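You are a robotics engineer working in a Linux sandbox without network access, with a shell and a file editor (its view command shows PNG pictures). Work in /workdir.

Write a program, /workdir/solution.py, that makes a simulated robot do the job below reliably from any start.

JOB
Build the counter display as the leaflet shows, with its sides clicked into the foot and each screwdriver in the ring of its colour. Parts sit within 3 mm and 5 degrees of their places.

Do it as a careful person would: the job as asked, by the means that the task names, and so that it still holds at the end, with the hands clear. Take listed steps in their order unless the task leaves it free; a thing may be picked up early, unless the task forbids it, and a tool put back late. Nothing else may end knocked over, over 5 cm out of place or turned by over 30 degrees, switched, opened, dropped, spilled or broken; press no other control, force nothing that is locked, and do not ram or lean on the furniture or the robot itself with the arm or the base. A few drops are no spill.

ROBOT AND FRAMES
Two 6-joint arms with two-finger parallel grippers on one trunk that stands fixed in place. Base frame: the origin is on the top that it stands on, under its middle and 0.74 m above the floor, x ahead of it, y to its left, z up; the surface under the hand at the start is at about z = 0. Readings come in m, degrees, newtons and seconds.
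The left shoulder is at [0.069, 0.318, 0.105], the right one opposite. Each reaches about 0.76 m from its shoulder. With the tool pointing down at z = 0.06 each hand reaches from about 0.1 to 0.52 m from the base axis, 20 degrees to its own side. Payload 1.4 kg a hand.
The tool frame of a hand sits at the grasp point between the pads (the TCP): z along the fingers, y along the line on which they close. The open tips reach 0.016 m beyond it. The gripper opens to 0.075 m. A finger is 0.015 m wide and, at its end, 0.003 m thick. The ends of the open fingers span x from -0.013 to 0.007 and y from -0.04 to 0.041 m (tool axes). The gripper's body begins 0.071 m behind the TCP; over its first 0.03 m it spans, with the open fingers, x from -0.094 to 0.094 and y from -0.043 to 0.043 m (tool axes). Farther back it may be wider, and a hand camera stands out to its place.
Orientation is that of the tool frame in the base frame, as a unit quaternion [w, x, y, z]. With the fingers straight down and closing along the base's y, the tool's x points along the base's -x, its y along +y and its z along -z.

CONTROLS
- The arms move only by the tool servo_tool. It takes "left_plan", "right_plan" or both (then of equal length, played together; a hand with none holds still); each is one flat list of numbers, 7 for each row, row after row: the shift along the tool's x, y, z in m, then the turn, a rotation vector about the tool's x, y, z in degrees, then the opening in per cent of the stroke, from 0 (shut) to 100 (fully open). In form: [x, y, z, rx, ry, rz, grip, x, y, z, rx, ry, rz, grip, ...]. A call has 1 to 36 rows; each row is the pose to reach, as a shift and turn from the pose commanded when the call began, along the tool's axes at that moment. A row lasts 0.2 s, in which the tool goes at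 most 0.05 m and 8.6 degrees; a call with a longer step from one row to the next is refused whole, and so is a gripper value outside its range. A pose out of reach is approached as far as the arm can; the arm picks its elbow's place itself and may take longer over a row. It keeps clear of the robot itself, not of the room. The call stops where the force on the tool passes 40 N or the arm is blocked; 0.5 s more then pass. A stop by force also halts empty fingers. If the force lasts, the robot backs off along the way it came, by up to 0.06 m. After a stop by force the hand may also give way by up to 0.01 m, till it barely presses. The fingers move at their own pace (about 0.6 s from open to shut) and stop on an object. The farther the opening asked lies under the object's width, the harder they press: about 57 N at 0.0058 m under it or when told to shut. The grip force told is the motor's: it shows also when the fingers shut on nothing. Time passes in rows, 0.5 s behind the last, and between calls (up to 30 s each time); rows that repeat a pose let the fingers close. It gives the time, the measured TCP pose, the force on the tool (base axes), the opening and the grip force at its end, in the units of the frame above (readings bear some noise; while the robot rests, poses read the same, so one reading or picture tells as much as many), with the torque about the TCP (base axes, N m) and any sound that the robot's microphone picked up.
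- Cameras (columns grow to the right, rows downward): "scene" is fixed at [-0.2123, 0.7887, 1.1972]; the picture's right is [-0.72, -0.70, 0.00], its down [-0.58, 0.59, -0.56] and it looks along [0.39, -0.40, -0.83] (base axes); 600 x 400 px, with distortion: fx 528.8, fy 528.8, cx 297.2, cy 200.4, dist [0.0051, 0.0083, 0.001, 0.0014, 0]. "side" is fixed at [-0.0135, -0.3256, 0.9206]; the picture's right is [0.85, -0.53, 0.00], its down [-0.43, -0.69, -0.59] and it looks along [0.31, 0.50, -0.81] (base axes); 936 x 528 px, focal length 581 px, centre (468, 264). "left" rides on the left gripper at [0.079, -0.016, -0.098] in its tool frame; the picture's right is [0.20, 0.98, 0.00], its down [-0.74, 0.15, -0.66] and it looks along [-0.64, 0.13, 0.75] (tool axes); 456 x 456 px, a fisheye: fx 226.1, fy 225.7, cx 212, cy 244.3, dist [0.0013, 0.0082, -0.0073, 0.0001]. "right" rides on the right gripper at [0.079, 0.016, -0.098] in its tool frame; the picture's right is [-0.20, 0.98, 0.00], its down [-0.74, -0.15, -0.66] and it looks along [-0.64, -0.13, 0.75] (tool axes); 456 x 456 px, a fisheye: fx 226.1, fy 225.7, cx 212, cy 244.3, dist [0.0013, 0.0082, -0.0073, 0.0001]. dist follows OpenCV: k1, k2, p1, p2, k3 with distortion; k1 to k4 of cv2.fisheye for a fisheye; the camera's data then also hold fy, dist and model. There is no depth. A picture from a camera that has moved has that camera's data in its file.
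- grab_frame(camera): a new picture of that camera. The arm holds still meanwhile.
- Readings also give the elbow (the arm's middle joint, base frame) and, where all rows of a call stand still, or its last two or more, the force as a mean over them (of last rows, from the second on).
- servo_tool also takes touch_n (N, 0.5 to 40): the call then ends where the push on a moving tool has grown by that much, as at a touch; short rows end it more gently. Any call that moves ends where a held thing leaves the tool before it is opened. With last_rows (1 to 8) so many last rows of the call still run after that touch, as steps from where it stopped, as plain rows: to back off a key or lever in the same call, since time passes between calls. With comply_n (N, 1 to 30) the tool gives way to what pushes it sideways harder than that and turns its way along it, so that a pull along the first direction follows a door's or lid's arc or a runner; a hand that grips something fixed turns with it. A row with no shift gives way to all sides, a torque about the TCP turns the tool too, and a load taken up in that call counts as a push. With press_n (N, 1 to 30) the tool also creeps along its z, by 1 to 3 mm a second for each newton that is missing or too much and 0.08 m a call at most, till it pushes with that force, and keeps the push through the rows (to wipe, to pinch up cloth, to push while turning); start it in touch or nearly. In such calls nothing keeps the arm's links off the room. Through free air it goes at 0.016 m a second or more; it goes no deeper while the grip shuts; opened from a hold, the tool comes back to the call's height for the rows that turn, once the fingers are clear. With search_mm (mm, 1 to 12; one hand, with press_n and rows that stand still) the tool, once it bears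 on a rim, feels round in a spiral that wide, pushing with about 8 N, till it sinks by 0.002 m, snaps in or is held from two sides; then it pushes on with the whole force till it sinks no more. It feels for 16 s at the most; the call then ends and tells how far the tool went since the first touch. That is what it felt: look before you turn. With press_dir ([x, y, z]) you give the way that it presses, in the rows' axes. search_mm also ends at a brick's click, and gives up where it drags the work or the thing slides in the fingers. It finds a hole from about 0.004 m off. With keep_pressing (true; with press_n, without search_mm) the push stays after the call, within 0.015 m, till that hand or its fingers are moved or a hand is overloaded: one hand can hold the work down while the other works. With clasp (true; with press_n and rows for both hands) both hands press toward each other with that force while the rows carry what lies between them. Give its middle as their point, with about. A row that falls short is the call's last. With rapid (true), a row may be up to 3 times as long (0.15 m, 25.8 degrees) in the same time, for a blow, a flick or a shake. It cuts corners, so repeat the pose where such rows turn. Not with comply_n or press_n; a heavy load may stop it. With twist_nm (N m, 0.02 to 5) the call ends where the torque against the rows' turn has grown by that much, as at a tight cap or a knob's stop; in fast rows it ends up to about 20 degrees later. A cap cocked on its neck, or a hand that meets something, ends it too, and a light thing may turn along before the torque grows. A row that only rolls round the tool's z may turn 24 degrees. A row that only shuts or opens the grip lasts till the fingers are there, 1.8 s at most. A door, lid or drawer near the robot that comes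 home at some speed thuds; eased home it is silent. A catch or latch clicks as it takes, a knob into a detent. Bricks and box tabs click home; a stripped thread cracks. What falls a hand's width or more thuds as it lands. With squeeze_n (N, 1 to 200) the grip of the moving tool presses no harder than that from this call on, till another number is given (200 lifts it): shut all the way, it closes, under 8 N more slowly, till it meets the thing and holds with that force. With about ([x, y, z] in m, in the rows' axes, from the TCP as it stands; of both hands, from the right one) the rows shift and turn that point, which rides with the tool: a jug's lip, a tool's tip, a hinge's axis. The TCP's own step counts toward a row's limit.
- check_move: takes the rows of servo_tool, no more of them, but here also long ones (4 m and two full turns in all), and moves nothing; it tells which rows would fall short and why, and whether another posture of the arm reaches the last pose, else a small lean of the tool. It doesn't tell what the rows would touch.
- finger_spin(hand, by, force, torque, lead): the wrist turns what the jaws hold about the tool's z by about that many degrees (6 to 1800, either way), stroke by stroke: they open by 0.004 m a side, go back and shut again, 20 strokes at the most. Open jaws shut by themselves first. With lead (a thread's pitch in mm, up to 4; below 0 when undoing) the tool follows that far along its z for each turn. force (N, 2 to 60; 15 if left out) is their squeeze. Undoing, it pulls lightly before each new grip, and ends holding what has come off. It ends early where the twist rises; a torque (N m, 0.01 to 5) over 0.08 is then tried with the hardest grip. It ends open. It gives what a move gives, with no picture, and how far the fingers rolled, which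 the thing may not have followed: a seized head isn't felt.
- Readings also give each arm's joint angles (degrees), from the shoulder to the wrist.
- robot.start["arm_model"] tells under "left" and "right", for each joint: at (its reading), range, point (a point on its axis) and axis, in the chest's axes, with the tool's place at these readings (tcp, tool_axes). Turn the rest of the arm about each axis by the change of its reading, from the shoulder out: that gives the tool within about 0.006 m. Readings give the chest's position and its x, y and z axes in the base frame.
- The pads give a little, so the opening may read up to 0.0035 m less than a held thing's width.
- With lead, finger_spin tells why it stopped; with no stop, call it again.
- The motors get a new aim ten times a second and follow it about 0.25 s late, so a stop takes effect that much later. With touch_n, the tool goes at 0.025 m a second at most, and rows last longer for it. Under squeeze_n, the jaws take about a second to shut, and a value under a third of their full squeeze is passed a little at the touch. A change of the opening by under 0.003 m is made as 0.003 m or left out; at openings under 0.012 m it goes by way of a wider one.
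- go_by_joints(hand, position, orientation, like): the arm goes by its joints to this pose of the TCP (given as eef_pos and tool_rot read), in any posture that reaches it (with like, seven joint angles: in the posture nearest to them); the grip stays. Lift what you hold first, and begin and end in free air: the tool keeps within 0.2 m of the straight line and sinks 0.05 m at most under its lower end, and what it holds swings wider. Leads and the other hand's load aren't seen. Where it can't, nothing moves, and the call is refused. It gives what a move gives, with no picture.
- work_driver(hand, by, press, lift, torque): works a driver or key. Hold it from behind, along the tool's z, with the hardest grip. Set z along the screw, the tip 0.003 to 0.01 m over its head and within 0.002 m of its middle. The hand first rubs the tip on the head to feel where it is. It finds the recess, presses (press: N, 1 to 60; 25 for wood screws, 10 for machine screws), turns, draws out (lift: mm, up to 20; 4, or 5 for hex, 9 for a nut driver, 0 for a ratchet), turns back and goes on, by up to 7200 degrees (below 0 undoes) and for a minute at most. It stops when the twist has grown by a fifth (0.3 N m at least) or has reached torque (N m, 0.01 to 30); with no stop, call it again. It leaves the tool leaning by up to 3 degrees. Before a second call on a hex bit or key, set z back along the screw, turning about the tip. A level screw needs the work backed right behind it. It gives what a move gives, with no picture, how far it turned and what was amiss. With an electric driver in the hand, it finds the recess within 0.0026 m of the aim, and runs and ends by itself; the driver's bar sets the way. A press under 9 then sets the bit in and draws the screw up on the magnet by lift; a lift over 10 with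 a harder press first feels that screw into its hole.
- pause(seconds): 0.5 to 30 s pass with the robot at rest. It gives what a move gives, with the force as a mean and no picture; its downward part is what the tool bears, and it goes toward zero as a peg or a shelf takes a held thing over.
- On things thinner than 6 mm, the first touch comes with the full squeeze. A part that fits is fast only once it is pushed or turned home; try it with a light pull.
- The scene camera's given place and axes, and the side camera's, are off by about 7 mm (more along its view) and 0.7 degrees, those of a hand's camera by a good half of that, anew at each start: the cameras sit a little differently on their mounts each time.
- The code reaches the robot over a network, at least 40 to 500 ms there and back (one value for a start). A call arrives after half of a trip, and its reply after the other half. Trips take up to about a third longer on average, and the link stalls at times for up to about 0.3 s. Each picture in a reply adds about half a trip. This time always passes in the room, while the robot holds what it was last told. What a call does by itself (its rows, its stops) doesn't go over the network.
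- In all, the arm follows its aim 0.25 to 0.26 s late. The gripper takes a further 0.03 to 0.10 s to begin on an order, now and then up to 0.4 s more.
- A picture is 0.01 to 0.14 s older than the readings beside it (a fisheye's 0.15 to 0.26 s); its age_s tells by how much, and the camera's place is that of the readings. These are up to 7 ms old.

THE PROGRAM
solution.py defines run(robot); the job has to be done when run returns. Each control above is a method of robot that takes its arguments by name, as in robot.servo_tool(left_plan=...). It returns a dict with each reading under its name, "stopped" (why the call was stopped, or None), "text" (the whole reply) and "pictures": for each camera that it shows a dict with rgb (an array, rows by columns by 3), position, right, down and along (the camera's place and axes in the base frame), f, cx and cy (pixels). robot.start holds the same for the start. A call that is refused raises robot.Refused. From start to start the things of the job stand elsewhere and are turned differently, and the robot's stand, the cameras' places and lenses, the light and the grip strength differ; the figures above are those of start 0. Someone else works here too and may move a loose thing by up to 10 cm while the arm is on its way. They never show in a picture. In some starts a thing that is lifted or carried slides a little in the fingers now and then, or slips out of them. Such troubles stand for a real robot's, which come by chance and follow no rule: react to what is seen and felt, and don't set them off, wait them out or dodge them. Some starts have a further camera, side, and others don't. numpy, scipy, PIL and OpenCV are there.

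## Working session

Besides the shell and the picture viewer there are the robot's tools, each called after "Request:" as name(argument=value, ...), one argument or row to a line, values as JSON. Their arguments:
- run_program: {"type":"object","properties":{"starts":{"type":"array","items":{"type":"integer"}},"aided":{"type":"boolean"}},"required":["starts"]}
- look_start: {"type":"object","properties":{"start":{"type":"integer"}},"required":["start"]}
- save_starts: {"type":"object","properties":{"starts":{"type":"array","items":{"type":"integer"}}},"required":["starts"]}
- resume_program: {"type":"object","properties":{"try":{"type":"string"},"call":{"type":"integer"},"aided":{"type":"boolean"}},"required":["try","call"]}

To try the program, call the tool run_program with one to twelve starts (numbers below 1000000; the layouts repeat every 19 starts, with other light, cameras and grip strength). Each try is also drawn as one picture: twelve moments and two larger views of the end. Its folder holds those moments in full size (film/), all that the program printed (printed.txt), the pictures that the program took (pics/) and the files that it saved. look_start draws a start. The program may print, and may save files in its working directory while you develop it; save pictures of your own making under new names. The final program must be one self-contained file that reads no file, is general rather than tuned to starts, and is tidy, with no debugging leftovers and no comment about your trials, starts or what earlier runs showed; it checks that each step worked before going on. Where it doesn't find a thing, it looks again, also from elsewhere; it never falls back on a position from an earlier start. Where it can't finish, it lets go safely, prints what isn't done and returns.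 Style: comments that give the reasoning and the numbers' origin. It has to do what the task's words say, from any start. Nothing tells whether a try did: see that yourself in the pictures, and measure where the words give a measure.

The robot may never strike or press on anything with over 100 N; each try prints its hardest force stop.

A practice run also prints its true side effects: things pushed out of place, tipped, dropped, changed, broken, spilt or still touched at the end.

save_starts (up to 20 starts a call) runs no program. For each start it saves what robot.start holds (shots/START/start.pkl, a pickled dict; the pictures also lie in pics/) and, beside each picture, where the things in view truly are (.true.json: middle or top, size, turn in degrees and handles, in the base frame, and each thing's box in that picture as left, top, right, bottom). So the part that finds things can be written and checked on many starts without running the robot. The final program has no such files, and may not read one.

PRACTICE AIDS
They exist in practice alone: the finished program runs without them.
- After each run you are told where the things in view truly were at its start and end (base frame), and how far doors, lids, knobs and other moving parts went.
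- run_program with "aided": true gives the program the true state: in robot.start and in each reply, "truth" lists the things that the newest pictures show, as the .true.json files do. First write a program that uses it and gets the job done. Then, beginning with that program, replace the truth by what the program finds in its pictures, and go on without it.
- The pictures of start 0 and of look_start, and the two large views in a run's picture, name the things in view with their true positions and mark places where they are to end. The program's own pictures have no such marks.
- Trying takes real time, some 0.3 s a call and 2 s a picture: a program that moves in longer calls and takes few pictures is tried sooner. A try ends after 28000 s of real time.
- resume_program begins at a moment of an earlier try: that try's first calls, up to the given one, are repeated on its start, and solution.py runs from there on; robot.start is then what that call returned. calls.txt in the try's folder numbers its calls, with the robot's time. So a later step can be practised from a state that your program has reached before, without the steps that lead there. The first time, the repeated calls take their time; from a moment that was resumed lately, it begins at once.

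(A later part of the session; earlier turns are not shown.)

```bash
cd /workdir; cat src/d_planner.py src/f_grasps.py
```

```text
# ---------------------------------------------------------------------------------------------
# Keeping clear of the room
# ---------------------------------------------------------------------------------------------

FAR = 0.03            # clearances beyond this don't matter
TRAVEL_GAP = 0.02     # the arm trails its aim and cuts corners by a centimetre or so
JOINT_REACH = np.array([0.35, 0.4, 0.35, 0.25, 0.17, 0.1]) * np.pi / 180   # m that the hand sweeps per degree
# Turret, upper arm and forearm as boxes (middle, half size). The robot keeps the hand's flanks farther
# from them than their size needs; check_move refuses about where these two spheres would touch.
OWN_LINKS = np.array([[(5, 0, -35), (45, 42, 70)], [(0, 0, 130), (35, 40, 150)], [(90, 0, 50), (110, 30, 40)]]) * MM
FLANKS = np.array([(-20, -87, -60, 18), (-20, 87, -60, 18)]) * MM


def fixtures(world):
    """Boxes round the trunk, and over the neighbouring work, which is not looked at: its parts are
    under 65 mm high and its leaflets stand in line with ours."""
    room = Shape()
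    room.box((-400, -55, 0), (50, 55, 900))
    room.box((700, -1500, 0), (900, 1500, 900))
    for y in (-300, 300):
        room.box((24, y - 100, 0), (96, y + 100, 8))
        room.box((25, y - 35, 0), (95, y + 35, 140))
    for near, far, height in ((world.breadth[0] / MM - 45, -1500, 65), (world.breadth[1] / MM + 130, 1500, 40)):
        room.box((130, near, 0), (700, far, height))
        room.box((540, near, 0), (700, far, 280))
    return gather([(np.eye(4), room.boxes, 0)])


class Space:
    """The free room for one arm with the given opening. `load` is a thing and its pose in the hand.
    The other arm counts as it stands or at `other_joints`, and `berth` wider."""

    def __init__(self, world, arm, width, load=None, ignore=(), others=True, other_joints=None, berth=0.0):
        self.world, self.arm = world, arm
        self.spheres = arm_spheres(width)
        camera = arm.camera.pose @ shift(z=-0.012)
        self.spheres[-1] = np.vstack([self.spheres[-1], [*camera[:3, 3], 0.022]])
        if load:
            skin = carry(load[1], load[0].shape.skin())   # it may have turned in the pads by 3 degrees
            self.spheres[-1] = np.vstack([self.spheres[-1], np.c_[skin, 0.05 * np.linalg.norm(skin, axis=1)]])
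        boxes = [fixtures(world), *(gather([(t.place(), t.shape.boxes, 0)]) for t in world.known()
                                    if not t.rides(arm) and t not in ignore)]
        for other in world.arms.values():
            if other is not arm and others:
                joints = other.read_joints if other_joints is None else other_joints
                lens = other.links(joints)[-1] @ other.camera.pose @ shift(z=-0.012)
                poses, half = join(other.boxes(joints), (lens[None], np.full((1, 3), 0.025)))
                boxes.append((poses, half + berth))
        self.poses, self.half = join(*boxes)
        self.local = inverse(self.poses)
        self.bounds = (np.abs(self.poses[:, :3, :3]) @ self.half[..., None])[..., 0] + FAR

    def clearance(self, joints, low=False):
        """The least distance to anything for each posture of a stack. A low hand may skim the table."""
        links = self.arm.links(joints)
        points = np.concatenate([carry(pose, spheres[:, :3]) for pose, spheres in zip(links[1:], self.spheres)], 1)
        radii = np.concatenate(self.spheres)[:, 3]
        out = np.minimum((points[..., 2] - radii).min(1) * (20 if low else 1), FAR)
        hand = np.vstack([self.spheres[-1], FLANKS])
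        for link, (middle, half) in zip(links, OWN_LINKS):
            own = box_distance(carry(inverse(link) @ links[-1], hand[:, :3]) - middle, half) - hand[:, 3]
            out = np.minimum(out, own.min(1))
        return np.minimum(out, self.distance(points, radii))

    def distance(self, points, radii):
        """The least distance to the room's boxes for each set of spheres in a stack."""
        out = np.full(len(points), FAR)
        least, most = (points - radii[:, None]).min(1), (points + radii[:, None]).max(1)
        middles = self.poses[:, None, :3, 3]
        near = ((least < middles + self.bounds[:, None]) & (most > middles - self.bounds[:, None])).all(-1)
        for k in np.flatnonzero(near.any(1)):
            distance = box_distance(carry(self.local[k], points[near[k]]), self.half[k]) - radii
            out[near[k]] = np.minimum(out[near[k]], distance.min(1))
        return out

    def rate(self, *stages, need=0.003):
        """How safely the hand can take true poses: up to 1, and under 0 where it can't. Each stage
        is a stack, and the worst stage counts."""
        out = np.ones(len(stages[0]))
        for tools in stages:
            for part in np.array_split(np.flatnonzero(out > 0), len(out) // 400 + 1):
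                if len(part):
                    joints, room = self.arm.solve(tools[part])
                    out[part] = np.minimum(out[part], (room - 2) / 10)
                    joints, part = joints[out[part] > 0], part[out[part] > 0]
                if len(part):
                    out[part] = np.minimum(out[part], (self.clearance(joints, low=True) - need) / 0.008)
        return out

    def route(self, start, goal):
        """Postures from start to goal with free straight joint moves between them. Two trees of
        such moves grow from the ends till they meet; then the way is pulled taut."""
        ends, rng = np.array([start, goal]), self.world.rng
        gaps, room, gain = self.clearance(ends), min(joint_room(ends).min() - 1, 3), 0.12

        def length(steps):
            return np.linalg.norm(steps * JOINT_REACH, axis=-1)

        def advance(a, b):
            """The postures from a toward b, as far as they are free, and whether that is all the way.
            Near its ends, a way only has to gain room step by step."""
            line = np.linspace(a, b, int(length(b - a) / 0.012) + 2)[1:]
            wanted = np.minimum((gaps - 0.002 + gain * length(line[:, None] - ends)).min(1), TRAVEL_GAP)
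            free = np.logical_and.accumulate((self.clearance(line) > wanted) & (joint_room(line) > room))
            return line[free], free[-1]

        def grow(tree, target):
            """Each tree holds its postures, and for each the way to it from the root."""
            nodes, ways = tree
            near = length(np.array(nodes) - target).argmin()
            line, reached = advance(nodes[near], target)
            for node in line[::-1][::5][::-1]:
                nodes.append(node)
                ways.append([*ways[near], node])
            return reached

        trees = [([end], [[end]]) for end in ends]
        for k in range(4000):
            gain = 0.12 if k < 1000 else 0.04
            own, other = trees[k % 2], trees[1 - k % 2]
            if k:
                about = own[0][rng.integers(len(own[0]))] if rng.uniform() < 0.5 else start + rng.uniform() * (goal - start)
                grow(own, about + rng.normal(size=6) * rng.choice([0.3, 1, 1.6]) * [20, 20, 20, 25, 25, 35])
            if grow(other, own[0][-1]):
                way = trees[0][1][-1] + trees[1][1][-1][-2::-1]
                break
        else:
            raise Trouble(f"no free way for the {self.arm.name} arm")
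        for _ in range(100 * (len(way) > 2)):
            i, j = np.sort(rng.choice(len(way) - 1, 2, replace=False)) if len(way) > 2 else (0, 0)
            a, b = (way[n] + rng.choice([out, rng.uniform()]) * (way[n + 1] - way[n]) for n, out in ((i, 0), (j, 1)))
            shorter = [*way[:i + 1], a, b, *way[j + 1:]]
            shorter = [shorter[0], *(q for p, q in zip(shorter, shorter[1:]) if length(q - p) > 1e-9)]
            # Each corner costs a stop, which is worth about 50 mm of way.
            if (length(np.diff(shorter, axis=0)) + 0.05).sum() < (length(np.diff(way, axis=0)) + 0.05).sum() and advance(a, b)[1]:
                way = shorter
        return way
# ---------------------------------------------------------------------------------------------
# Ways to hold each part, and the choice among them
# ---------------------------------------------------------------------------------------------

TIP_REACH, TIP_FRONT = 0.016, 0.007   # the fingers' ends in the tool's z and x
LENS = (0.079, 0, -0.098)             # the hand's camera in the tool's axes
GOOD = 0.35   # a rating (see Space.rate) that leaves room for the errors of a real grip
BUILD_X, BUILD_HEADING = 0.33, -4   # the foot's x and heading at which the arms reach all of the display best


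class Holds:
    """Tool poses in a thing's axes, each with a cost. `width` is the thing's between the pads,
    `opening` the fingers' on the way in, `lift` how far up it is free, `back` how far the hand
    draws back till the fingers are clear of it."""

    def __init__(self, poses, costs, width, opening, lift, back):
        self.poses, self.costs = poses, costs
        self.width, self.opening, self.lift, self.back = width, opening, lift, back


def tilted(degrees):
    """Fingers down, then tilted toward +x; the camera is on the side of -x."""
    return turn(1, -degrees) @ DOWN


def tip_depth(tilt):
    """How far the fingers' ends lie under the TCP."""
    return TIP_REACH * np.cos(np.radians(tilt)) + TIP_FRONT * np.abs(np.sin(np.radians(tilt)))


def foot_holds():
    """By the 15 mm wall between a slot and the end. 11 mm deep, the finger in the slot is 6 mm thick."""
    end, way, tilt = grid([-1, 1], [0, 180], [-30, -15, 0, 15, 30])
    poses = shift(0, end * 0.1225, 0.015 + tip_depth(tilt)) @ turn(2, way) @ tilted(tilt)
    return Holds(poses, np.abs(tilt) / 100, 0.015, 0.021, 0.0, 0.03)


def side_holds():
    """By the upper step, right over the tab, so that the push for the click goes straight."""
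    x, z, tilt = grid([-0.005, 0.003, 0.012, 0.02], [0.08, 0.088, 0.096], np.arange(10, 56, 5))
    costs = np.abs(tilt - 30) / 60 + np.abs(x) * 10 + (z > 0.09) * 0.15
    return Holds(shift(x, 0, z) @ tilted(tilt), costs, 0.009, 0.032, 0.03, 0.04)


def rail_holds(lower):
    """Across its width, with the tips just over the table. The lower rail ends 10 mm before the upper
    one, where a finger is 12 to 18 mm thick: it is taken less deep, with the fingers' thick backs raised."""
    y, way, tilt = grid(np.arange(-0.075, 0.076, 0.015), [-90, 90], [-5, 5, 15, 25] if lower else np.arange(-30, 41, 10))
    # Gripped a little toward the camera's far end, both slots are in the picture.
    costs = np.abs(y + 0.015 * np.sign(way)) * 8 + np.abs(tilt) / (40 if lower else 100)
    poses = shift(0, y, (0.006 if lower else 0.003) + tip_depth(tilt)) @ turn(2, way) @ tilted(tilt)
    return Holds(poses, costs, 0.04, 0.058, 0.025, 0.025)


def sign_holds():
    """By its upper edge or its ends. Off the middle, its weight twists it in the pads."""
    y, z, way, tilt = grid(np.arange(-0.11, 0.111, 0.02), [0.058, 0.078, 0.098], [-90, 90], np.arange(-30, 101, 10))
    # The fingers reach at most 45 mm in over an edge, and don't lie along one.
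    along = np.sign(way) * np.sin(np.radians(tilt))
    depth = np.minimum((0.11 - z) / np.maximum(np.cos(np.radians(tilt)), 1e-3), (0.13 + y * np.sign(along)) / (np.abs(along) + 1e-3))
    keep = (depth < 0.045) & ((z < 0.09) | (np.abs(tilt) < 75))
    return Holds((shift(0, y, z) @ turn(2, way) @ tilted(tilt))[keep], np.abs(y[keep]) * 3, 0.005, 0.032, 0.042, 0.06)


def driver_holds(shape):
    """By the handle's thick part, across the corners that stand out as it lies. Beside something
    tall the hand also leans sideways."""
    along, way, tilt, lean = grid([0.034] if shape.butt < 0.08 else [0.058, 0.074], [0, 180],
                                  [-33, -20, -10, 0, 10, 20, 27, 33], [0, -13, 13])
    height = 0.002 + tip_depth(tilt) * np.cos(np.radians(lean)) + 0.024 * np.abs(np.sin(np.radians(lean)))
    lying = shift(-along, 0, 0.0125) @ turn(0, lean) @ up(height - 0.0125) @ turn(1, -tilt) @ turn(2, way) @ DOWN
    poses = inverse(shape.stances[0][0]) @ lying
    # The fingers should point toward the tip, so that the hand slopes down when the driver is
    # upright, and the handle should not hide the shaft from the hand's camera.
    eyes = carry(poses, LENS)
    covered = np.clip(0.0125 * eyes[:, 2] / (eyes[:, 0] - 0.0125) / shape.shaft, 0, 1)
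    costs = np.abs(tilt - 23) / 100 + np.abs(along - 0.6 * shape.butt) * 5 + np.abs(lean) / 25 + 0.5 * covered ** 2
    return Holds(poses, costs, 0.027, 0.044, 0.03, 0.035)


def holds_for(thing):
    if thing.name in DRIVERS:
        return driver_holds(thing.shape)
    if thing.name in RINGS:
        return rail_holds(thing.name == "two-hole rail")
    return sign_holds() if thing.name == "sign" else side_holds()


def up(height):
    return shift(z=height)


def worth(*ratings):
    """Ratings of the stages of one plan as one number: mostly the worst counts."""
    least = np.minimum.reduce(np.broadcast_arrays(*ratings))
    return np.where(least > 0, least + sum(ratings) / (2 * len(ratings)), -np.inf)


def footprint(thing, levels):
    """Points round a thing that lies on each of these level poses, just clear of what it lies on."""
    outline = np.unique(carry(thing.shape.stances[0][0], thing.shape.skin(0.02))[:, :2].round(4), axis=0)
    return carry(levels, np.c_[outline, np.full(len(outline), 0.013)])


def floor_room(world, points, ignore):
    """The room round each set of points in a stack, the arms left aside."""
    return Space(world, world.arms["left"], 0, ignore=ignore, others=False).distance(points, np.zeros(points.shape[1]))


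def free_spots(world, thing):
    """Level poses on the table where the thing could lie, the nearest first."""
    rng, count = world.rng, 1500
    level = thing.place() @ inverse(thing.shape.stances[0][0])
    here = [*level[:2, 3], heading(level[:3, 0])]
    low, high = [0.095, world.breadth[0], -np.inf], [0.48, world.breadth[1], np.inf]
    rows = np.vstack([np.clip(here + rng.normal(size=(count, 3)) * [0.05, 0.05, 20], low, high),
                      rng.uniform([*low[:2], here[2] - 180], [*high[:2], here[2] + 180], (count, 3))])
    rows = rows[np.argsort(np.linalg.norm((rows - here) * [1, 1, 0.002], axis=1))]
    levels = shift(rows[:, 0], rows[:, 1]) @ turn(2, rows[:, 2])
    return levels[floor_room(world, footprint(thing, levels), [thing]) > 0.012]


def turning_way(world):
    """A way for the foot to slide till it faces the robot: to a pivot, round it, and on to where the
    arms can build. Gives its poses, and for each loose part in that way the poses where it could lie."""
    foot, rng, count = world.things["foot"], world.rng, 3000
    loose = [thing for thing in world.known() if thing.name in (*RINGS, *DRIVERS)]
    here = np.tile([*foot.place()[:2, 3], heading(foot.place()[:3, 0])], (count, 1))
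    pivot = here + rng.normal(size=(count, 3)) * [0.04, 0.04, 0]
    end = np.minimum(pivot, 0.38) * [0, 1, 0] + [BUILD_X, 0, BUILD_HEADING] + rng.normal(size=(count, 3)) * [0.012, 0.02, 2]
    corners = [here, pivot, np.c_[pivot[:, :2], end[:, 2]], end]
    rows = np.concatenate([np.linspace(a, b, steps + 1, axis=1)[:, 1:] for a, b, steps in
                           zip(corners, corners[1:], (3, int(abs(here[0, 2]) / 10) + 1, 3))], 1)
    ways = shift(rows[..., 0], rows[..., 1]) @ turn(2, rows[..., 2])
    points = footprint(foot, ways).reshape(count, -1, 3)
    room = floor_room(world, points, [foot, *loose])
    gaps = np.array([thing.distance(points).min(1) for thing in loose])
    blocking = gaps < 0.004
    length = sum(np.linalg.norm((b - a)[:, :2], axis=1) for a, b in zip(corners, corners[1:]))
    # A part that has to be laid aside counts as much as 25 mm of room.
    scores = (np.minimum(room, np.where(blocking, FAR, gaps).min(0)) + room - 0.025 * blocking.sum(0)
              - 0.05 * length - 0.2 * np.abs(end[:, 0] - BUILD_X) - (room < 0.004))
    spots = {thing: free_spots(world, thing) for thing in loose}
    for _ in range(40):
        best, asides = scores.argmax(), {}
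        if room[best] < 0.004:
            break
        way = np.concatenate([[foot.place()], ways[best]])
        for thing, blocks in zip(loose, blocking):
            if blocks[best]:
                swept = carry(way[0] @ inverse(way), footprint(thing, spots[thing]).reshape(-1, 3))
                clear = foot.distance(swept).min(0).reshape(len(spots[thing]), -1).min(1, initial=FAR) > 0.015
                asides[thing] = spots[thing][clear][:30] @ thing.shape.stances[0][0]
                scores[blocks] -= 0.003 * (not clear.any())
        if all(map(len, asides.values())):
            return way, asides
        scores[best] = -1
    raise Trouble("there is no room to turn the foot")


class Planner:
    """Rates the ways to bring one thing to one of its goals (true poses), coming down from `rise`
    over it. Where no hold serves from end to end, a panel changes hands, and a rail or a driver is
    laid down on the way and taken anew."""

    def __init__(self, world, thing, goals, rise, ignore=()):
        self.world, self.thing, self.holds = world, thing, holds_for(thing)
        self.goals, self.rise, self.ignore = goals, rise, [thing, *ignore]
        self.arms = list(world.arms.values())
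        self.fits = self.clear_of_itself()
        # By arm and hold: how it would do at the best of the goals.
        self.wanted = np.array([np.minimum(self.places(arm, self.holds.poses).max(1), self.fits) for arm in self.arms])

    def space(self, arm, width, **options):
        return Space(self.world, arm, width, others=False, **{"ignore": [self.thing], **options})

    def places(self, arm, holds):
        """Ratings by hold and goal."""
        tools = (self.goals @ holds[:, None]).reshape(-1, 4, 4)
        space = self.space(arm, self.holds.width + 0.008, ignore=self.ignore)
        return space.rate(up(self.rise) @ tools, tools, up(self.rise / 2) @ tools,
                          tools @ shift(z=-self.holds.back)).reshape(len(holds), -1)

    def picks(self, arm, places, holds):
        """Ratings for taking the thing up or laying it down, by hold and place."""
        tools = (places @ holds[:, None]).reshape(-1, 4, 4)
        return self.space(arm, self.holds.opening).rate(
            tools, tools @ shift(z=-self.holds.back), up(self.holds.lift) @ tools, need=0.001).reshape(len(holds), -1)

    def clear_of_itself(self):
        """Ratings of the room between the hand's body and the thing, by hold."""
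        spheres = self.space(self.arms[0], self.holds.opening).spheres[-1]
        spheres, boxes = spheres[spheres[:, 2] < -0.07], self.thing.shape.boxes
        points = carry(self.holds.poses, spheres[:, :3])[:, :, None] - boxes[:, 0]
        return np.minimum(((box_distance(points, boxes[:, 1]).min(2) - spheres[:, 3]).min(1) - 0.002) / 0.008, 1)

    def pick(self):
        """The arm and hold to take the thing with. Holds like those tried before come last."""
        holds, costs = self.holds, np.tile(self.holds.costs, (len(self.arms), 1))
        for arm, hold in self.thing.tried:
            far, turned = gap(hold, holds.poses)
            costs[self.arms.index(arm)] += 0.6 * np.exp(-(far / 0.03) ** 2 - (turned / 15) ** 2)
        picks = np.array([np.minimum(self.picks(arm, self.thing.place(), holds.poses)[:, 0], self.fits) for arm in self.arms])
        scores = worth(picks, self.wanted) - costs
        if self.thing.tried or np.minimum(picks, self.wanted).flat[scores.argmax()] < GOOD:
            onward = self.relayed() if self.thing.name in IN_REST else self.set_aside(picks)
            scores = np.maximum(scores, worth(picks, onward) - costs - 0.6)
        if not np.isfinite(scores.max()):
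            raise Trouble(f"no hand can take the {self.thing.name} where it is")
        arm, hold = np.unravel_index(scores.argmax(), scores.shape)
        return self.arms[arm], holds.poses[hold]

    def set_aside(self, picks):
        """Ratings by arm and hold for laying the thing on a better spot."""
        spots, ratings = self.spots()
        onward = np.zeros(picks.shape)
        for k, arm in enumerate(self.arms):
            best = np.argsort(self.holds.costs - 2 * picks[k])[:20]
            onward[k, best] = np.minimum(self.picks(arm, spots, self.holds.poses[best]), ratings).max(1, initial=0)
        return onward

    def spots(self):
        """Free places on the table and on the rest, each rated by how well the thing could go on from there."""
        world, thing, holds, rng = self.world, self.thing, self.holds, self.world.rng
        on_rest = (world.things["rest"].place() @ shift(rng.uniform(-0.06, 0.06, 60), rng.uniform(-0.03, 0.06, 60), REST_TOP * MM)
                   @ turn(2, rng.choice([0, 180], 60) + rng.uniform(-20, 20, 60)))
        on_table = free_spots(world, thing)
        spots = np.concatenate([on_table[::len(on_table) // 250 + 1],
                                on_rest[floor_room(world, footprint(thing, on_rest), [thing]) > 0.012]]) @ thing.shape.stances[0][0]
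        ratings = np.zeros(len(spots))
        for arm, wanted in zip(self.arms, self.wanted):
            best = np.argsort(holds.costs - wanted)[:12]
            picks = np.minimum(self.picks(arm, spots, holds.poses[best]), wanted[best, None])
            ratings = np.maximum(ratings, (picks * (1 - 0.5 * holds.costs[best, None])).max(0))
        order = np.argsort(-ratings)[:100]
        return spots[order], ratings[order]

    def spot(self):
        """Where the hand that holds the thing should lay it down."""
        spots, ratings = self.spots()
        # If the thing has slid deeper between the fingers, it drops the last millimetres.
        scores = worth(self.picks(self.thing.parent, up(0.005) @ spots, inverse(self.thing.pose)[None])[0],
                       np.maximum(ratings, 0.01))
        if not len(spots) or not np.isfinite(scores.max()):
            raise Trouble(f"no place to lay the {self.thing.name} down")
        return spots[scores.argmax()]

    def relayed(self):
        """Ratings by arm and hold for bringing the thing to a goal through one or two changes of hand."""
        holds = self.holds
        apart = np.minimum(hands_apart(holds.poses, holds.poses), self.fits) * (1 - 0.5 * holds.costs)
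        once = np.minimum(apart, self.wanted[::-1, None]).max(2)
        return np.maximum(once, 0.6 * np.minimum(apart, once[::-1, None]).max(2))

    def meeting(self, giver, taker):
        """The posture in which one hand should hold the thing out, and the other's hold."""
        world, holds, k = self.world, self.holds, self.arms.index(taker)
        given = inverse(self.thing.pose)
        onward = np.maximum(self.wanted[k], 0.6 * self.relayed()[k])
        scores = worth(onward, self.fits, hands_apart(given[None], holds.poses)[0]) - holds.costs
        centre = np.array([0.32, 0, 0.28])
        postures = postures_toward(giver, centre, 40000)
        poses = giver.links(postures)[-1] @ self.thing.pose
        middles = carry(poses, self.thing.shape.boxes[:, 0].mean(0))
        keep = np.flatnonzero((np.abs(middles - centre) < [0.12, 0.18, 0.12]).all(1))[:1500]
        stages = [poses[keep] @ given @ shift(z=-back) for back in (0, holds.back)]
        keep = keep[self.space(giver, holds.opening, load=(self.thing, self.thing.pose)).rate(*stages, need=0.02) > 0.8]
        for hold in holds.poses[np.argsort(-scores)[:min(30, np.isfinite(scores).sum())]]:
            stages = [poses[keep] @ hold @ shift(z=-back) for back in (0, holds.back + 0.02)]
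            rated = self.space(taker, holds.opening).rate(*stages, need=0.02)
            for j in np.argsort(-rated)[:min(6, (rated > 0.8).sum())]:
                space = Space(world, taker, holds.opening, other_joints=postures[keep[j]], ignore=[self.thing])
                if space.rate(*(stage[[j]] for stage in stages), need=0.008)[0] > 0.5:
                    return postures[keep[j]], hold
        raise Trouble(f"no way to hand the {self.thing.name} over")


def hands_apart(first, second):
    """Ratings of the room between two hands on one panel, for each pair of holds."""
    x, z, radii = np.array([(-2, 4, 15), (-15, -22, 24), (-30, -48, 36), (-72, -72, 28), (-15, -80, 26),
                            (-44, -120, 33), (-44, -166, 38), (30, -126, 15), (79, -105, 30)]).T * MM
    centres = np.c_[x, 0 * x, z]
    points = carry(second, centres).astype(np.float32)
    gaps = [(np.linalg.norm(points[:, :, None] - own, axis=-1) - radii - radii[:, None]).min((1, 2))
            for own in carry(first, centres).astype(np.float32)]
    # The wrists can't turn far enough for hands that point right at each other.
    facing = np.degrees(np.arccos(np.clip(first[:, :3, 2] @ second[:, :3, 2].T, -1, 1)))
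    return np.minimum(np.minimum((np.array(gaps) - 0.015) / 0.025, (135 - facing) / 25), 1)


def postures_toward(arm, point, count):
    """Random postures, clear of the joints' limits, that reach roughly toward a point."""
    joints = arm.world.rng.uniform([-55, -40, 30, -40, -60, -100], [55, 70, 140, 80, 60, 100], (count, 6))
    joints[:, 0] += heading(point - arm.base[:3, 3])
    return joints[joint_room(joints) > 6]


def plan_view(world, arm, points, facing, others=(None,)):
    """A posture from which the hand's camera shows the points from near by, as nearly against the
    direction `facing` as it can, and clear of these postures of the other arm. Gives a score, too."""
    spaces = [Space(world, arm, arm.width, other_joints=joints, berth=0.01) for joints in others]
    room = join(*(other.boxes() for other in world.arms.values() if other is not arm), world.boxes())
    joints, views = postures_toward(arm, points.mean(0), 20000), [(0, arm.read_joints)]
    for scatter in (8, 4, 0):
        eyes = arm.links(joints)[-1] @ arm.camera.pose
        local = carry(inverse(eyes), points)
        distance = np.linalg.norm(local, axis=-1)
        square = np.clip(unit(eyes[:, :3, 3] - points.mean(0)) @ facing, 0, 0.9)
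        scores = square ** 2 / np.maximum(distance.mean(1), 0.2) * ((local[..., 2] / distance).min(1) > 0.68)
        best = np.argsort(-scores * (joint_room(joints) > 6))[:800]
        for space in spaces:
            best = best[space.clearance(joints[best]) > FAR - MM]
        views += [(scores[k] * (1 - hidden(eyes[k, :3, 3], points, join(room, arm.boxes(joints[k]))).mean()) ** 4, joints[k])
                  for k in best[:120]]
        views.sort(key=lambda view: -view[0])
        joints = np.repeat([view[1] for view in views[:10]], 200, 0)
        joints = joints + scatter * world.rng.normal(size=joints.shape)
    return views[0]
```

```bash
cd /workdir; cat src/c_vision.py
```

```text
# ---------------------------------------------------------------------------------------------
# Pictures
# ---------------------------------------------------------------------------------------------

# ln(red / green) and ln(blue / green) of each material once the table is made grey, the share of
# that which is left where the surface shines, and the scatter.
COLOURS = {PURPLE: (0.95, 0.62, 0.4, 0.16), WOOD: (0.27, -0.45, 0.65, 0.1), RED: (1.4, -0.3, 0.55, 0.2),
           BLUE: (-0.55, 0.72, 0.5, 0.17), YELLOW: (0.25, -1.8, 0.47, 0.17), GREEN: (-0.9, -0.68, 0.55, 0.18),
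           ORANGE: (0.75, -0.85, 0.7, 0.13), PAPER: (0.05, -0.08, 0.0, 0.1)}


def chroma(rgb):
    logs = np.log(rgb + 3)   # the 3 counts keep the grain of dark pixels from looking like colour
    return logs[..., ::2] - logs[..., 1:2]


def sample(image, pixels):
    """Interpolated values at pixels (rows x columns x 2)."""
    return cv2.remap(image, pixels.astype(np.float32), None, cv2.INTER_LINEAR, borderMode=cv2.BORDER_REPLICATE)


def hidden(eye, points, boxes):
    """Which points lie behind one of the boxes (a stack of poses, and half sizes)."""
    poses, half = boxes
    local = inverse(poses)
    start = carry(local, eye)[:, None].astype(np.float32)
    way = carry(local, points).astype(np.float32) - start
    way[way == 0] = 1e-9
    middle, reach = -start / way, np.abs(half[:, None].astype(np.float32) / way)
    enter, leave = (middle - reach).max(-1), (middle + reach).min(-1)
    return ((enter < leave) & (enter < 1) & (enter > 0)).any(0)


class Picture:
    def __init__(self, camera, data):
        self.camera, self.data = camera, data
        self.fisheye = data.get("model") == "fisheye"
        self.rgb = data["rgb"].astype(np.float32)
        self.tones = np.sqrt(self.rgb)   # evens out the grain between light and dark
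        self.maps = {}

    def pixels(self, local):
        """Where points in the camera's axes are drawn."""
        data, k = self.data, self.data.get("dist", np.zeros(5))
        x, y, z = np.moveaxis(local, -1, 0)
        if self.fisheye:
            radius = np.hypot(x, y) + 1e-12
            angle = np.minimum(np.arctan2(radius, z), 1.4)
            scale = angle * np.polyval([*k[3::-1], 1], angle * angle) / radius
            x, y = x * scale, y * scale
        else:
            x, y = np.clip([x, y] / np.maximum(z, 1e-3), -2, 2)
            square = x * x + y * y
            scale = np.polyval([k[4], k[1], k[0], 1], square)
            x, y = (x * scale + 2 * k[2] * x * y + k[3] * (square + 2 * x * x),
                    y * scale + 2 * k[3] * x * y + k[2] * (square + 2 * y * y))
        return np.stack([data["f"] * x + data["cx"], data.get("fy", data["f"]) * y + data["cy"]], -1)

    def within(self, pixels, margin=3):
        size = np.array(self.rgb.shape[1::-1])
        inside = ((pixels > margin) & (pixels < size - 1 - margin)).all(-1)
        if self.fisheye:   # the corners beyond the lens's circle are black
            inside &= np.linalg.norm(pixels - size / 2, axis=-1) < 0.52 * size[0] - margin
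        return inside

    def balance(self, eye):
        """Takes the colour cast off: the table, gathered over this camera's pictures, is grey."""
        table = np.stack(grid(np.arange(0.05, 0.5, 0.02), np.arange(-0.4, 0.5, 0.02), 0.0), -1)
        pixels = self.pixels(carry(inverse(eye), table))
        smooth = cv2.GaussianBlur(self.rgb, (0, 0), 0.6)
        seen = sample(smooth, pixels[None])[0][self.within(pixels)]
        greys = chroma(seen)[(np.abs(chroma(seen)).max(-1) < 0.25) & (seen.min(-1) > 55)]
        self.camera.greys = np.vstack([self.camera.greys, greys])[:3000]
        self.chroma = chroma(smooth) - np.median(self.camera.greys, 0).astype(np.float32)
        self.light = smooth.max(-1)

    def likeness(self, colour):
        """How well each pixel fits the material: 0 to 1."""
        if colour not in self.maps:
            grey = ramp(np.abs(self.chroma).max(-1), 0.45, 0.25)
            if colour == BLACK:
                value = grey * ramp(self.light, 90, 60)
            elif colour == STEEL:
                value = grey
            else:
                a, b, faded, scatter = COLOURS[colour]
                share = np.clip(self.chroma @ np.float32([a, b]) / (a * a + b * b), faded, 1.3)
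                miss = np.hypot(self.chroma[..., 0] - share * a, self.chroma[..., 1] - share * b)
                value = ramp(miss, 1.6 * scatter, 0.7 * scatter)
                if colour == PAPER:
                    value = value * ramp(self.light / np.median(self.light[self.light > 55]), 1.05, 1.3)
            self.maps[colour] = value.astype(np.float32)
        return self.maps[colour]

    def probe(self, shape, poses, eye, boxes):
        """For each pose of a stack: how much of the shape's colours the picture shows (-1 to 1),
        and the share of its probes that are in view."""
        pixels = self.pixels(carry(inverse(eye) @ poses, shape.probes[:, :3]))
        seen = self.within(pixels) & (sample(self.blocked(eye, boxes), pixels) < 0.5)
        total, share = np.zeros((2, len(poses)))
        colours, signs = shape.probes[:, 3:].T
        wanted = np.unique(colours[signs > 0])
        for colour in wanted:
            values = sample(self.likeness(int(colour)), pixels)
            inner, outer = (colours == colour) & (signs > 0), (colours == colour) & (signs < 0)
            total += ((2 * values - 1) * seen)[:, inner].mean(1)
            share += seen[:, inner].mean(1)
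            if outer.any():
                total -= (values * seen)[:, outer].mean(1)
        return total / len(wanted), share / len(wanted)

    def blocked(self, eye, boxes):
        """A mask of what the arms cover."""
        if "arms" not in self.maps:
            mask = np.zeros(self.rgb.shape[:2], np.float32)
            spread = np.stack(grid(*[np.linspace(-1, 1, 4)] * 3), -1)
            for pose, half in zip(*boxes):
                local = carry(inverse(eye) @ pose, spread * half)
                if (local[:, 2] > 0.02).sum() > 8:
                    cv2.fillConvexPoly(mask, cv2.convexHull(self.pixels(local[local[:, 2] > 0.02]).astype(np.int32)), 1)
            self.maps["arms"] = mask
        return self.maps["arms"]

    def trace(self, pixels, normals, reach, colours, kinds):
        """Looks along each normal, `reach` pixels either way, for the edge that is expected there.
        Gives how far out it lies and how clear it is (0 to 1)."""
        steps = np.arange(-np.ceil(reach.max()) - 3, np.ceil(reach.max()) + 3.1, 0.5)
        lines = pixels[:, None] + steps[:, None] * normals[:, None]
        along = (normals[:, ::-1] * [1, -1])[:, None]
        tones = sum(sample(self.tones, lines + k * along) for k in (-0.8, 0, 0.8)) / 3
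        change = cv2.GaussianBlur(tones[:, 2:] - tones[:, :-2], (5, 1), 1.0)[:, 4:-4]
        contrast = np.linalg.norm(change, axis=-1)
        like = np.zeros(lines.shape[:2], np.float32)
        for colour in np.unique(colours):
            like[colours == colour] = sample(self.likeness(int(colour)), lines[colours == colour])
        inner = np.maximum(like[:, 2:-8], like[:, :-10] * 0.8)
        outer = np.minimum(like[:, 8:-2], like[:, 10:])
        kind, darker = kinds[:, None], change.sum(-1) < 0
        fits = np.select([kind == RIM, kind == OPENING, colours[:, None] == STEEL],
                         [0.7 * np.maximum(inner, outer) * (0.4 + 0.6 * np.minimum(inner, outer)), inner * darker, 0.7],
                         inner * (1 - 0.55 * outer))
        peak = np.zeros_like(fits, bool)
        peak[:, 1:-1] = (contrast[:, 1:-1] >= contrast[:, :-2]) & (contrast[:, 1:-1] > contrast[:, 2:])
        steps = steps[5:-5]
        clear = peak * fits * ramp(contrast, 0.12, 0.4) * (0.6 + 0.4 * ramp(contrast, 0.4, 2.0))
        clear = clear * (np.abs(steps) <= reach[:, None])
        best = np.clip((clear * np.exp(-0.7 * (steps / reach[:, None]) ** 2)).argmax(1), 1, len(steps) - 2)
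        rows = np.arange(len(best))
        before, at, after = (contrast[rows, best + k] for k in (-1, 0, 1))
        fine = np.clip(0.5 * (before - after) / np.minimum(before - 2 * at + after, -1e-6), -0.5, 0.5)
        return steps[best] + 0.5 * fine, clear[rows, best]


# ---------------------------------------------------------------------------------------------
# What is known of the room. One Kalman filter holds the things, the cameras and the arms' own
# errors, so that each picture of any thing also tells where the hand truly is.
# ---------------------------------------------------------------------------------------------

SLOP = spread(1.2, 0.3)   # how far a hand lies from where the model of its arm's errors puts it


class Node:
    """A camera or a thing: its pose in its parent's axes (or the base's), known only roughly."""

    def __init__(self, world, name, parent=None, pose=None, shape=None, sigma=np.zeros(6)):
        self.world, self.name, self.parent, self.pose, self.shape = world, name, parent, pose, shape
        self.span = world.allot(self, sigma)
        self.greys = np.zeros((1, 2))
        self.lost = None   # where it last was, while it is missing
        self.tried = []    # the arms and holds with which it was reached for

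    def place(self):
        own = self.pose @ from_step(self.world.trial[self.span][:6])
        return self.parent.place() @ own if self.parent else own

    def slope(self):
        """The node's step in base axes for each of the filter's unknowns."""
        out = self.parent.slope() if self.parent else np.zeros((6, len(self.world.trial)))
        out[:, self.span] += adjoint(self.place())
        return out

    def commit(self):
        if self.pose is not None:
            self.pose = self.pose @ from_step(self.world.trial[self.span][:6])

    def loosen(self, sigma, about=np.eye(4)):
        """Allows for an unseen move about a frame given in the node's axes."""
        span, root = slice(self.span.start, self.span.start + 6), adjoint(about) * sigma
        self.world.cover[span, span] += root @ root.T

    def reset(self, parent, pose, sigma):
        self.parent, self.pose, self.lost = parent, pose, None
        self.world.cover[self.span] = self.world.cover[:, self.span] = 0
        self.loosen(sigma)

    def attach(self, parent):
        """Gives the node another parent; its place and what is known of it stay."""
        place, change = self.place(), np.eye(len(self.world.trial))
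        change[self.span] = adjoint(inverse(place)) @ (self.slope() - (parent.slope() if parent else 0))
        self.world.cover = change @ self.world.cover @ change.T
        self.parent, self.pose = parent, inverse(parent.place()) @ place if parent else place

    def turn_over(self, symmetry):
        """Swaps the pose for one that looks the same."""
        change = np.eye(len(self.world.trial))
        change[self.span, self.span] = adjoint(inverse(symmetry))
        self.pose, self.world.cover = self.pose @ symmetry, change @ self.world.cover @ change.T

    def settle(self, stance, sigma):
        """Takes it as measured that the thing rests in this stance: at that height and level."""
        self.attach(None)
        world, frame = self.world, self.place() @ inverse(stance)
        level = shift(*frame[:2, 3]) @ turn(2, heading(frame[:3, 0]))
        rows = (adjoint(inverse(level)) @ self.slope())[2:5] / sigma[2:5, None]
        gain = np.linalg.solve(rows @ world.cover @ rows.T + np.eye(3), rows @ world.cover).T
        world.trial = -gain @ (to_step(inverse(level) @ frame)[2:5] / sigma[2:5])
        world.commit(world.cover - gain @ rows @ world.cover)

    def lose(self, fallen=False):
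        """Marks the thing as missing. Unless it has fallen, its old place stays out of bounds."""
        self.lost = self.place()
        if fallen:
            self.parent = self.pose = None

    def distance(self, points):
        """How far each point lies from the thing's boxes."""
        local = carry(inverse(self.place()), points)[..., None, :] - self.shape.boxes[:, 0]
        return box_distance(local, self.shape.boxes[:, 1]).min(-1)

    def pose_in(self, ancestor):
        return np.eye(4) if self is ancestor else self.parent.pose_in(ancestor) @ self.pose

    def root(self):
        return self.parent.root() if self.parent else self

    def rides(self, other):
        return self is other or (self.parent is not None and self.parent.rides(other))


class Arm(Node):
    """The tool's true pose. Behind a small leftover step (the node's own pose), the unknowns are
    each joint's zero error, each joint's sag per N m, and a step of the whole arm."""

    def __init__(self, world, hand, start):
        sigma = np.r_[SLOP, np.radians([1, 1, 1, 3, 3, 3]), np.radians([0, 0.1, 0.2, 0.6, 0.6, 0.6]), spread(5, 0.5)]
        super().__init__(world, hand, None, np.eye(4), None, sigma)
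        self.errors = np.r_[np.zeros(6), np.radians([0, 0.05, 0.15, 0.4, 0.6, 0.6]), np.zeros(6)]
        self.base = shift(0.06, 0.3 if hand == "left" else -0.3, 0.1051)
        # Pointing down, the tips are off by millimetres though the angles are off by degrees: the
        # arm's step largely undoes the zero errors there.
        usual = self.base @ shift(0.3, 0, -0.05) @ DOWN
        axes, tie = joint_axes(self.base, solve_joints(self.base, usual)[0]), np.eye(len(sigma))
        tie[18:21, 6:12] = -(axes[:3] + np.cross(axes[3:].T, usual[:3, 3]).T)
        world.cover[self.span, self.span] = (tie * sigma) @ (tie * sigma).T
        self.read_joints = None
        self.note(start)
        self.aim = self.read
        # Only the mount is taken from a picture's data: its place and the tool's reading are about
        # 1 mm apart, so mixing the two would spoil every aim.
        self.camera = Node(world, hand, self, inverse(self.read) @ camera_pose(start["pictures"][hand]), sigma=spread(3, 0.3))

    def note(self, reply):
        """Takes a new reading. The farther the joints went, the less of the leftover step stays."""
        w, x, y, z = reply[self.name + "_tool_rot"]
        self.read, self.width = shift(*reply[self.name + "_eef_pos"]), reply[self.name + "_width"]
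        self.read[:3, :3] = Rotation.from_quat([x, y, z, w]).as_matrix()
        joints = solve_joints(self.base, self.read)[0]
        if self.read_joints is not None:
            self.slacken(np.exp(-np.linalg.norm(joints - self.read_joints) / 40))
        self.read_joints = joints

    def slacken(self, keep):
        own = slice(self.span.start, self.span.start + 6)
        self.pose = from_step(keep * to_step(self.pose))
        self.world.cover[own] *= keep
        self.world.cover[:, own] *= keep
        self.loosen(SLOP * np.sqrt(1 - keep ** 2))

    def truth(self, read_joints):
        """The arm's true base and joint angles for read ones."""
        zero, sag, step = (self.errors + self.world.trial[self.span][6:]).reshape(3, 6)
        return self.base @ from_step(step), read_joints + np.degrees(zero + sag * weight_torques(read_joints))
< truncated lines 283-373 >
....sum(1) + 0.6), 2, limit)
        offsets, self.clear = self.picture.trace(pixels, self.normals, self.reach, self.colours, self.kinds)
        self.found = pixels + offsets[:, None] * self.normals
        self.support = (self.worth * (np.abs(offsets) < 1.2) * (self.clear > 0.2)).sum() / self.worth.sum()

    def equations(self, eye):
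        """Six equations of unit noise for the thing's step against the camera."""
        pixels, rows = self.project(eye)
        miss = ((self.found - pixels) * self.normals).sum(1)
        noise = self.reach / 4
        weights = self.worth * self.clear / (noise ** 2 + miss ** 2)
        weights = weights / (1 + (weights * noise ** 2).sum() / 150)   # errors of the shape don't average out
        reduced = np.linalg.qr(np.vstack([np.c_[rows, miss] * np.sqrt(weights)[:, None], np.zeros((7, 7))]), "r")
        return reduced[:6, :6], reduced[:6, 6]


def borne_out(sights, thing):
    """The support (see Sight) for a thing together with all that stands on it."""
    own = [sight for sight in sights if sight.thing.rides(thing)]
    return sum(sight.support * sight.worth.sum() for sight in own) / (sum(sight.worth.sum() for sight in own) + 1e-9)


class World:
    def __init__(self, start):
        self.nodes, self.trial, self.cover = [], np.zeros(0), np.zeros((0, 0))
        self.rng = np.random.default_rng(0)
        self.breadth = (0.0, 0.0)   # the y of the job's outermost things
        self.arms = {hand: Arm(self, hand, start) for hand in HANDS}
        # The fixed cameras are off by about 7 mm, more along their view, and 0.7 degrees.
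        self.cameras = {name: self.arms[name].camera if name in HANDS else
                        Node(self, name, None, camera_pose(data), sigma=spread((6, 6, 10), 0.6))
                        for name, data in start["pictures"].items()}
        shapes = {"foot": foot_shape(), "rest": rest_shape(), "leaflet": leaflet_shape(), "sign": sign_shape()}
        shapes.update(dict.fromkeys(("first side", "second side"), side_shape()))
        shapes.update({name: rail_shape(rings) for name, rings in RINGS.items()})
        shapes.update({name: driver_shape(colour, colour in RINGS["two-hole rail"]) for name, colour in DRIVERS.items()})
        self.things = {name: Node(self, name, shape=shape) for name, shape in shapes.items()}

    def allot(self, node, sigma):
        span = slice(len(self.trial), len(self.trial) + len(sigma))
        self.nodes.append(node)
        self.trial = np.zeros(span.stop)
        self.cover = np.pad(self.cover, (0, len(sigma)))
        self.cover[span, span] = np.diag(sigma ** 2)
        return span

    def known(self):
        return [thing for thing in self.things.values() if thing.root().pose is not None]

    def boxes(self):
        return gather([(thing.place(), thing.shape.boxes, thing.shape.shrink) for thing in self.known()])

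    def arm_boxes(self):
        return join(*(arm.boxes() for arm in self.arms.values()))

    def picture(self, name, data):
        picture = Picture(self.cameras[name], data)
        picture.balance(picture.camera.place())
        return picture

    def commit(self, cover):
        for node in self.nodes:
            node.commit()
        self.trial, self.cover = np.zeros(len(self.trial)), (cover + cover.T) / 2

    def save(self):
        return [dict(vars(node)) for node in self.nodes], self.cover.copy()

    def restore(self, saved):
        for node, fields in zip(self.nodes, saved[0]):
            vars(node).update(fields)
        self.trial, self.cover = np.zeros(len(self.trial)), saved[1].copy()

    def sights(self, picture, things):
        eye = picture.camera.place()
        boxes = join(self.arm_boxes(), self.boxes()) if things else None
        sights = [Sight(picture, thing, thing.shape, eye, boxes) for thing in things]
        return [sight for sight in sights if sight.worth.sum() > 6]

    def fit(self, picture, choose, limits):
        """Moves the trial state till the edges agree, with ever shorter searches. `choose` gives the
        sights for the present state. Gives them and the new covariance; commit makes both last."""
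        camera, cover, sights = picture.camera, self.cover, []
        for k, limit in enumerate(limits):
            sights = choose() if k % 2 == 0 else sights
            if not sights:
                break
            slopes = [sight.thing.slope() - camera.slope() for sight in sights]
            eye = camera.place()
            for sight, slope in zip(sights, slopes):
                sight.measure(eye, slope @ (0.5 ** (2 * k) * self.cover + cover) @ slope.T / (1 + (k == 0)), limit)
            for _ in range(2):
                eye = camera.place()
                rows, misses = zip(*(sight.equations(eye) for sight in sights))
                rows = np.vstack([row @ slope for row, slope in zip(rows, slopes)])
                gain = np.linalg.solve(rows @ self.cover @ rows.T + np.eye(len(rows)), rows @ self.cover).T
                self.trial = gain @ (np.concatenate(misses) + rows @ self.trial)
            cover = self.cover - gain @ rows @ self.cover
        return sights, cover

    def fit_fingers(self, picture):
        """The open fingers show how the camera sits on the hand."""
        arm = picture.camera.parent
        shape = finger_shape(arm.width)
        _, cover = self.fit(picture, lambda: [Sight(picture, arm, shape, picture.camera.place(), None)],
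                            (14, 9, 6, 4, 3, 2, 2))
        self.commit(cover)

    def blur(self, picture, things):
        """By about how many pixels the things as a whole may be off in the picture."""
        eye = picture.camera.place()
        middle = np.mean([thing.place()[:3, 3] for thing in things], 0)
        slope = adjoint(shift(*-middle)) @ (np.mean([thing.slope() for thing in things], 0) - picture.camera.slope())
        off = np.sqrt(np.trace(slope[:3] @ self.cover @ slope[:3].T))
        return picture.data["f"] * off / max(np.linalg.norm(middle - eye[:3, 3]), 0.2)

    def aim(self, picture, things):
        """Where edges could be mixed up, first tries many poses of the camera against the things' colours."""
        camera, boxes = picture.camera, self.arm_boxes()
        places = [thing.place() for thing in things]
        slope = adjoint(inverse(camera.place())) @ (camera.slope() - np.mean([t.slope() for t in things], 0))
        prior = slope @ self.cover @ slope.T + np.diag(spread(0.1, 0.01) ** 2)
        eye, mean, cover = camera.place(), np.zeros(6), 2 * prior
        for count in (1500, 500, 300, 300):
            steps = self.rng.multivariate_normal(mean, cover, count, method="cholesky")
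            change = eye @ inverse(eye @ from_step(steps))
            score = -0.01 * (steps @ np.linalg.inv(prior) * steps).sum(1)
            for thing, place in zip(things, places):
                value, seen = picture.probe(thing.shape, change @ place, eye, boxes)
                score += value + seen
            best = steps[np.argsort(-score)[:15]]
            mean, cover = best.mean(0), np.cov(best.T) + 0.1 * cover
        self.trial = self.cover @ slope.T @ np.linalg.solve(prior, mean)

    def guess(self, picture, shape, stance, low, high):
        """Where on the table, between two corners, the picture's colours fit a shape that rests in
        this stance. Gives the best few poses with their scores."""
        eye, boxes, rng = picture.camera.place(), self.arm_boxes(), self.rng
        inner = shape.probes[shape.probes[:, 4] > 0]
        places = []
        for probe in rng.choice(inner, 12):
            point = carry(stance, probe[:3])
            spots = np.c_[rng.uniform(np.subtract(low, 0.1), np.add(high, 0.1), (30000, 2)), np.full(30000, point[2])]
            pixels = picture.pixels(carry(inverse(eye), spots))
            spots = spots[picture.within(pixels) & (sample(picture.likeness(int(probe[3])), pixels[None])[0] > 0.5)]
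            if len(spots):
                yaws = rng.uniform(-180, 180, 900)
                places.append(np.c_[(rng.choice(spots, 900) - carry(turn(2, yaws), point))[:, :2], yaws])
        if not places:
            return []

        def poses(rows):
            return shift(rows[:, 0], rows[:, 1]) @ turn(2, rows[:, 2]) @ stance

        def score(rows):
            value, seen = picture.probe(shape, poses(rows), eye, boxes)
            return np.where(((rows[:, :2] > low) & (rows[:, :2] < high)).all(1), value / (seen + 0.25), -1)

        places = np.vstack(places)
        scores, starts = score(places), []
        for _ in range(12):
            starts.append(places[scores.argmax()])
            apart = places - starts[-1]
            scores[(np.hypot(*apart[:, :2].T) < 0.025) & (np.abs(wrap(apart[:, 2])) < 20)] = -2
        best = np.array(starts)
        for scale in (1, 0.6, 0.35, 0.2):
            tries = best[:, None] + rng.normal(size=(len(best), 100, 3)) * np.multiply([0.009, 0.009, 6], scale)
            order = np.argsort(-score(tries.reshape(-1, 3)).reshape(len(best), -1), 1)[:, :5, None]
            best = np.take_along_axis(tries, order, 1).mean(1)
        scores, found = score(best), []
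        for k in np.argsort(-scores):
            if scores[k] > max(0.25, 0.75 * scores.max()) and all(
                    np.hypot(*(best[k] - best[j])[:2]) > 0.008 or abs(wrap(best[k, 2] - best[j, 2])) > 8 for j in found):
                found.append(k)
        return [(poses(best[[k]])[0], scores[k]) for k in found[:4]]

    def members(self, thing):
        return [other for other in self.things.values() if other.rides(thing)]

    def colours(self, picture, thing, place):
        """A shape with the probes of a thing and of all that stands on it, less those that they
        would hide from each other at about this place."""
        members, shape = self.members(thing), Shape()
        if len(members) == 1:
            return thing.shape
        eye = carry(inverse(place), picture.camera.place()[:3, 3])
        for member in members:
            probes = member.shape.probes
            points = carry(member.pose_in(thing), probes[:, :3])
            others = gather([(other.pose_in(thing), other.shape.boxes, 0) for other in members if other is not member])
            # Where a colour must not be, what stands behind counts as well.
            clear = ~hidden(eye, points + (points - eye) * (probes[:, 4:] < 0), others)
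            shape.probes = np.vstack([shape.probes, np.c_[points, probes[:, 3:]][clear]])
        return shape

    def find(self, picture, thing, low, high, mark=0):
        """Looks for a thing that rests on the table or in the rest. It counts as found where its
        colours fit and most of its edges are there. Gives the new mark, if that beats the old one."""
        camera, before, members = picture.camera, self.save(), self.members(thing)
        best, last = before, thing.lost if thing.pose is None else thing.place()
        for stance, sigma in thing.shape.stances:
            for pose, score in self.guess(picture, self.colours(picture, thing, last), stance, low, high):
                if self.taken(thing, pose):
                    continue
                if thing.name in ("foot", "rest") and last is not None and pose[:3, 0] @ last[:3, 0] < 0:
                    pose = pose @ turn(2, 180)   # they look alike from both ends
                # The guess shares the camera's error, which may be far more than its own.
                thing.reset(camera, inverse(camera.place()) @ pose, np.zeros(6))
                thing.loosen(spread((5, 5, 10), (3, 3, 4)), inverse(stance))
                thing.settle(stance, sigma)
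                sights, cover = self.fit(picture, lambda: self.sights(picture, members), (8, 6, 4, 3, 2, 2))
                self.commit(cover)
                support = borne_out(sights, thing)
                if support > thing.shape.proof - 0.1 * (len(members) > 1):
                    new = score + support * (0.5 + 0.5 * max(sight.share for sight in sights))
                    best, mark = (self.save(), new) if new > mark else (best, mark)
                self.restore(before)
        self.restore(best)
        return mark

    def find_near(self, picture, thing, sights):
        """Checks whether a thing on the table fits better somewhere near by, where someone may have put it."""
        place = thing.place()
        value, seen = picture.probe(self.colours(picture, thing, place), place[None], picture.camera.place(), self.arm_boxes())
        share = max((sight.share for sight in sights if sight.thing.rides(thing)), default=0)
        mark = max(value[0] / (seen[0] + 0.25) + borne_out(sights, thing) * (0.5 + 0.5 * share) + 0.2, 0.9)
        return self.find(picture, thing, place[:2, 3] - 0.14, place[:2, 3] + 0.14, mark) > mark

    def refit(self, picture, thing, sigma, about=np.eye(4)):
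        """For a thing that may have moved farther than its edges are searched for: starts from many
        poses and keeps the one that the picture bears out best. Gives its support."""
        before = self.save()
        best, mark, support = before, 0, 0
        for k in range(14):
            thing.pose = thing.pose @ about @ from_step(self.rng.normal(size=6) * sigma * min(k / 5, 1.3)) @ inverse(about)
            thing.loosen(sigma / 2, about)
            sights, cover = self.fit(picture, lambda: self.sights(picture, [thing]), (10, 7, 5, 3, 2, 2))
            self.commit(cover)
            if sights and sights[0].support ** 3 * sights[0].worth.sum() > 1.1 * mark:
                best, mark, support = self.save(), sights[0].support ** 3 * sights[0].worth.sum(), sights[0].support
            self.restore(before)
        self.restore(best if support > 0.55 else before)
        return support

    def taken(self, thing, pose):
        """Whether the thing would lie inside another one there."""
        middle = carry(pose, thing.shape.boxes[:, 0].mean(0))
        return any(other.distance(middle) < 0.003 for other in self.known() if not other.rides(thing))

    def find_in_rest(self, picture):
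        """The rest looks alike from both ends; what stands in it tells which is which."""
        rest, before = self.things["rest"], self.save()
        parts, best, mark = [self.things[name] for name in IN_REST], before, 0.7
        for flip in (0, 180):
            rest.turn_over(turn(2, flip))
            for part in parts:
                part.reset(rest, IN_REST[part.name], np.maximum(part.shape.stances[0][1], spread(0.7, 0.4)))
            sights, cover = self.fit(picture, lambda: self.sights(picture, [rest, *parts]), (6, 4, 3, 3, 2, 2))
            self.commit(cover)
            supports = [sight.support for sight in sights if sight.thing in parts and sight.worth.sum() > 20]
            if len(supports) == len(parts) and np.mean(supports) > mark:
                best, mark = self.save(), np.mean(supports)
            self.restore(before)
        self.restore(best)
```

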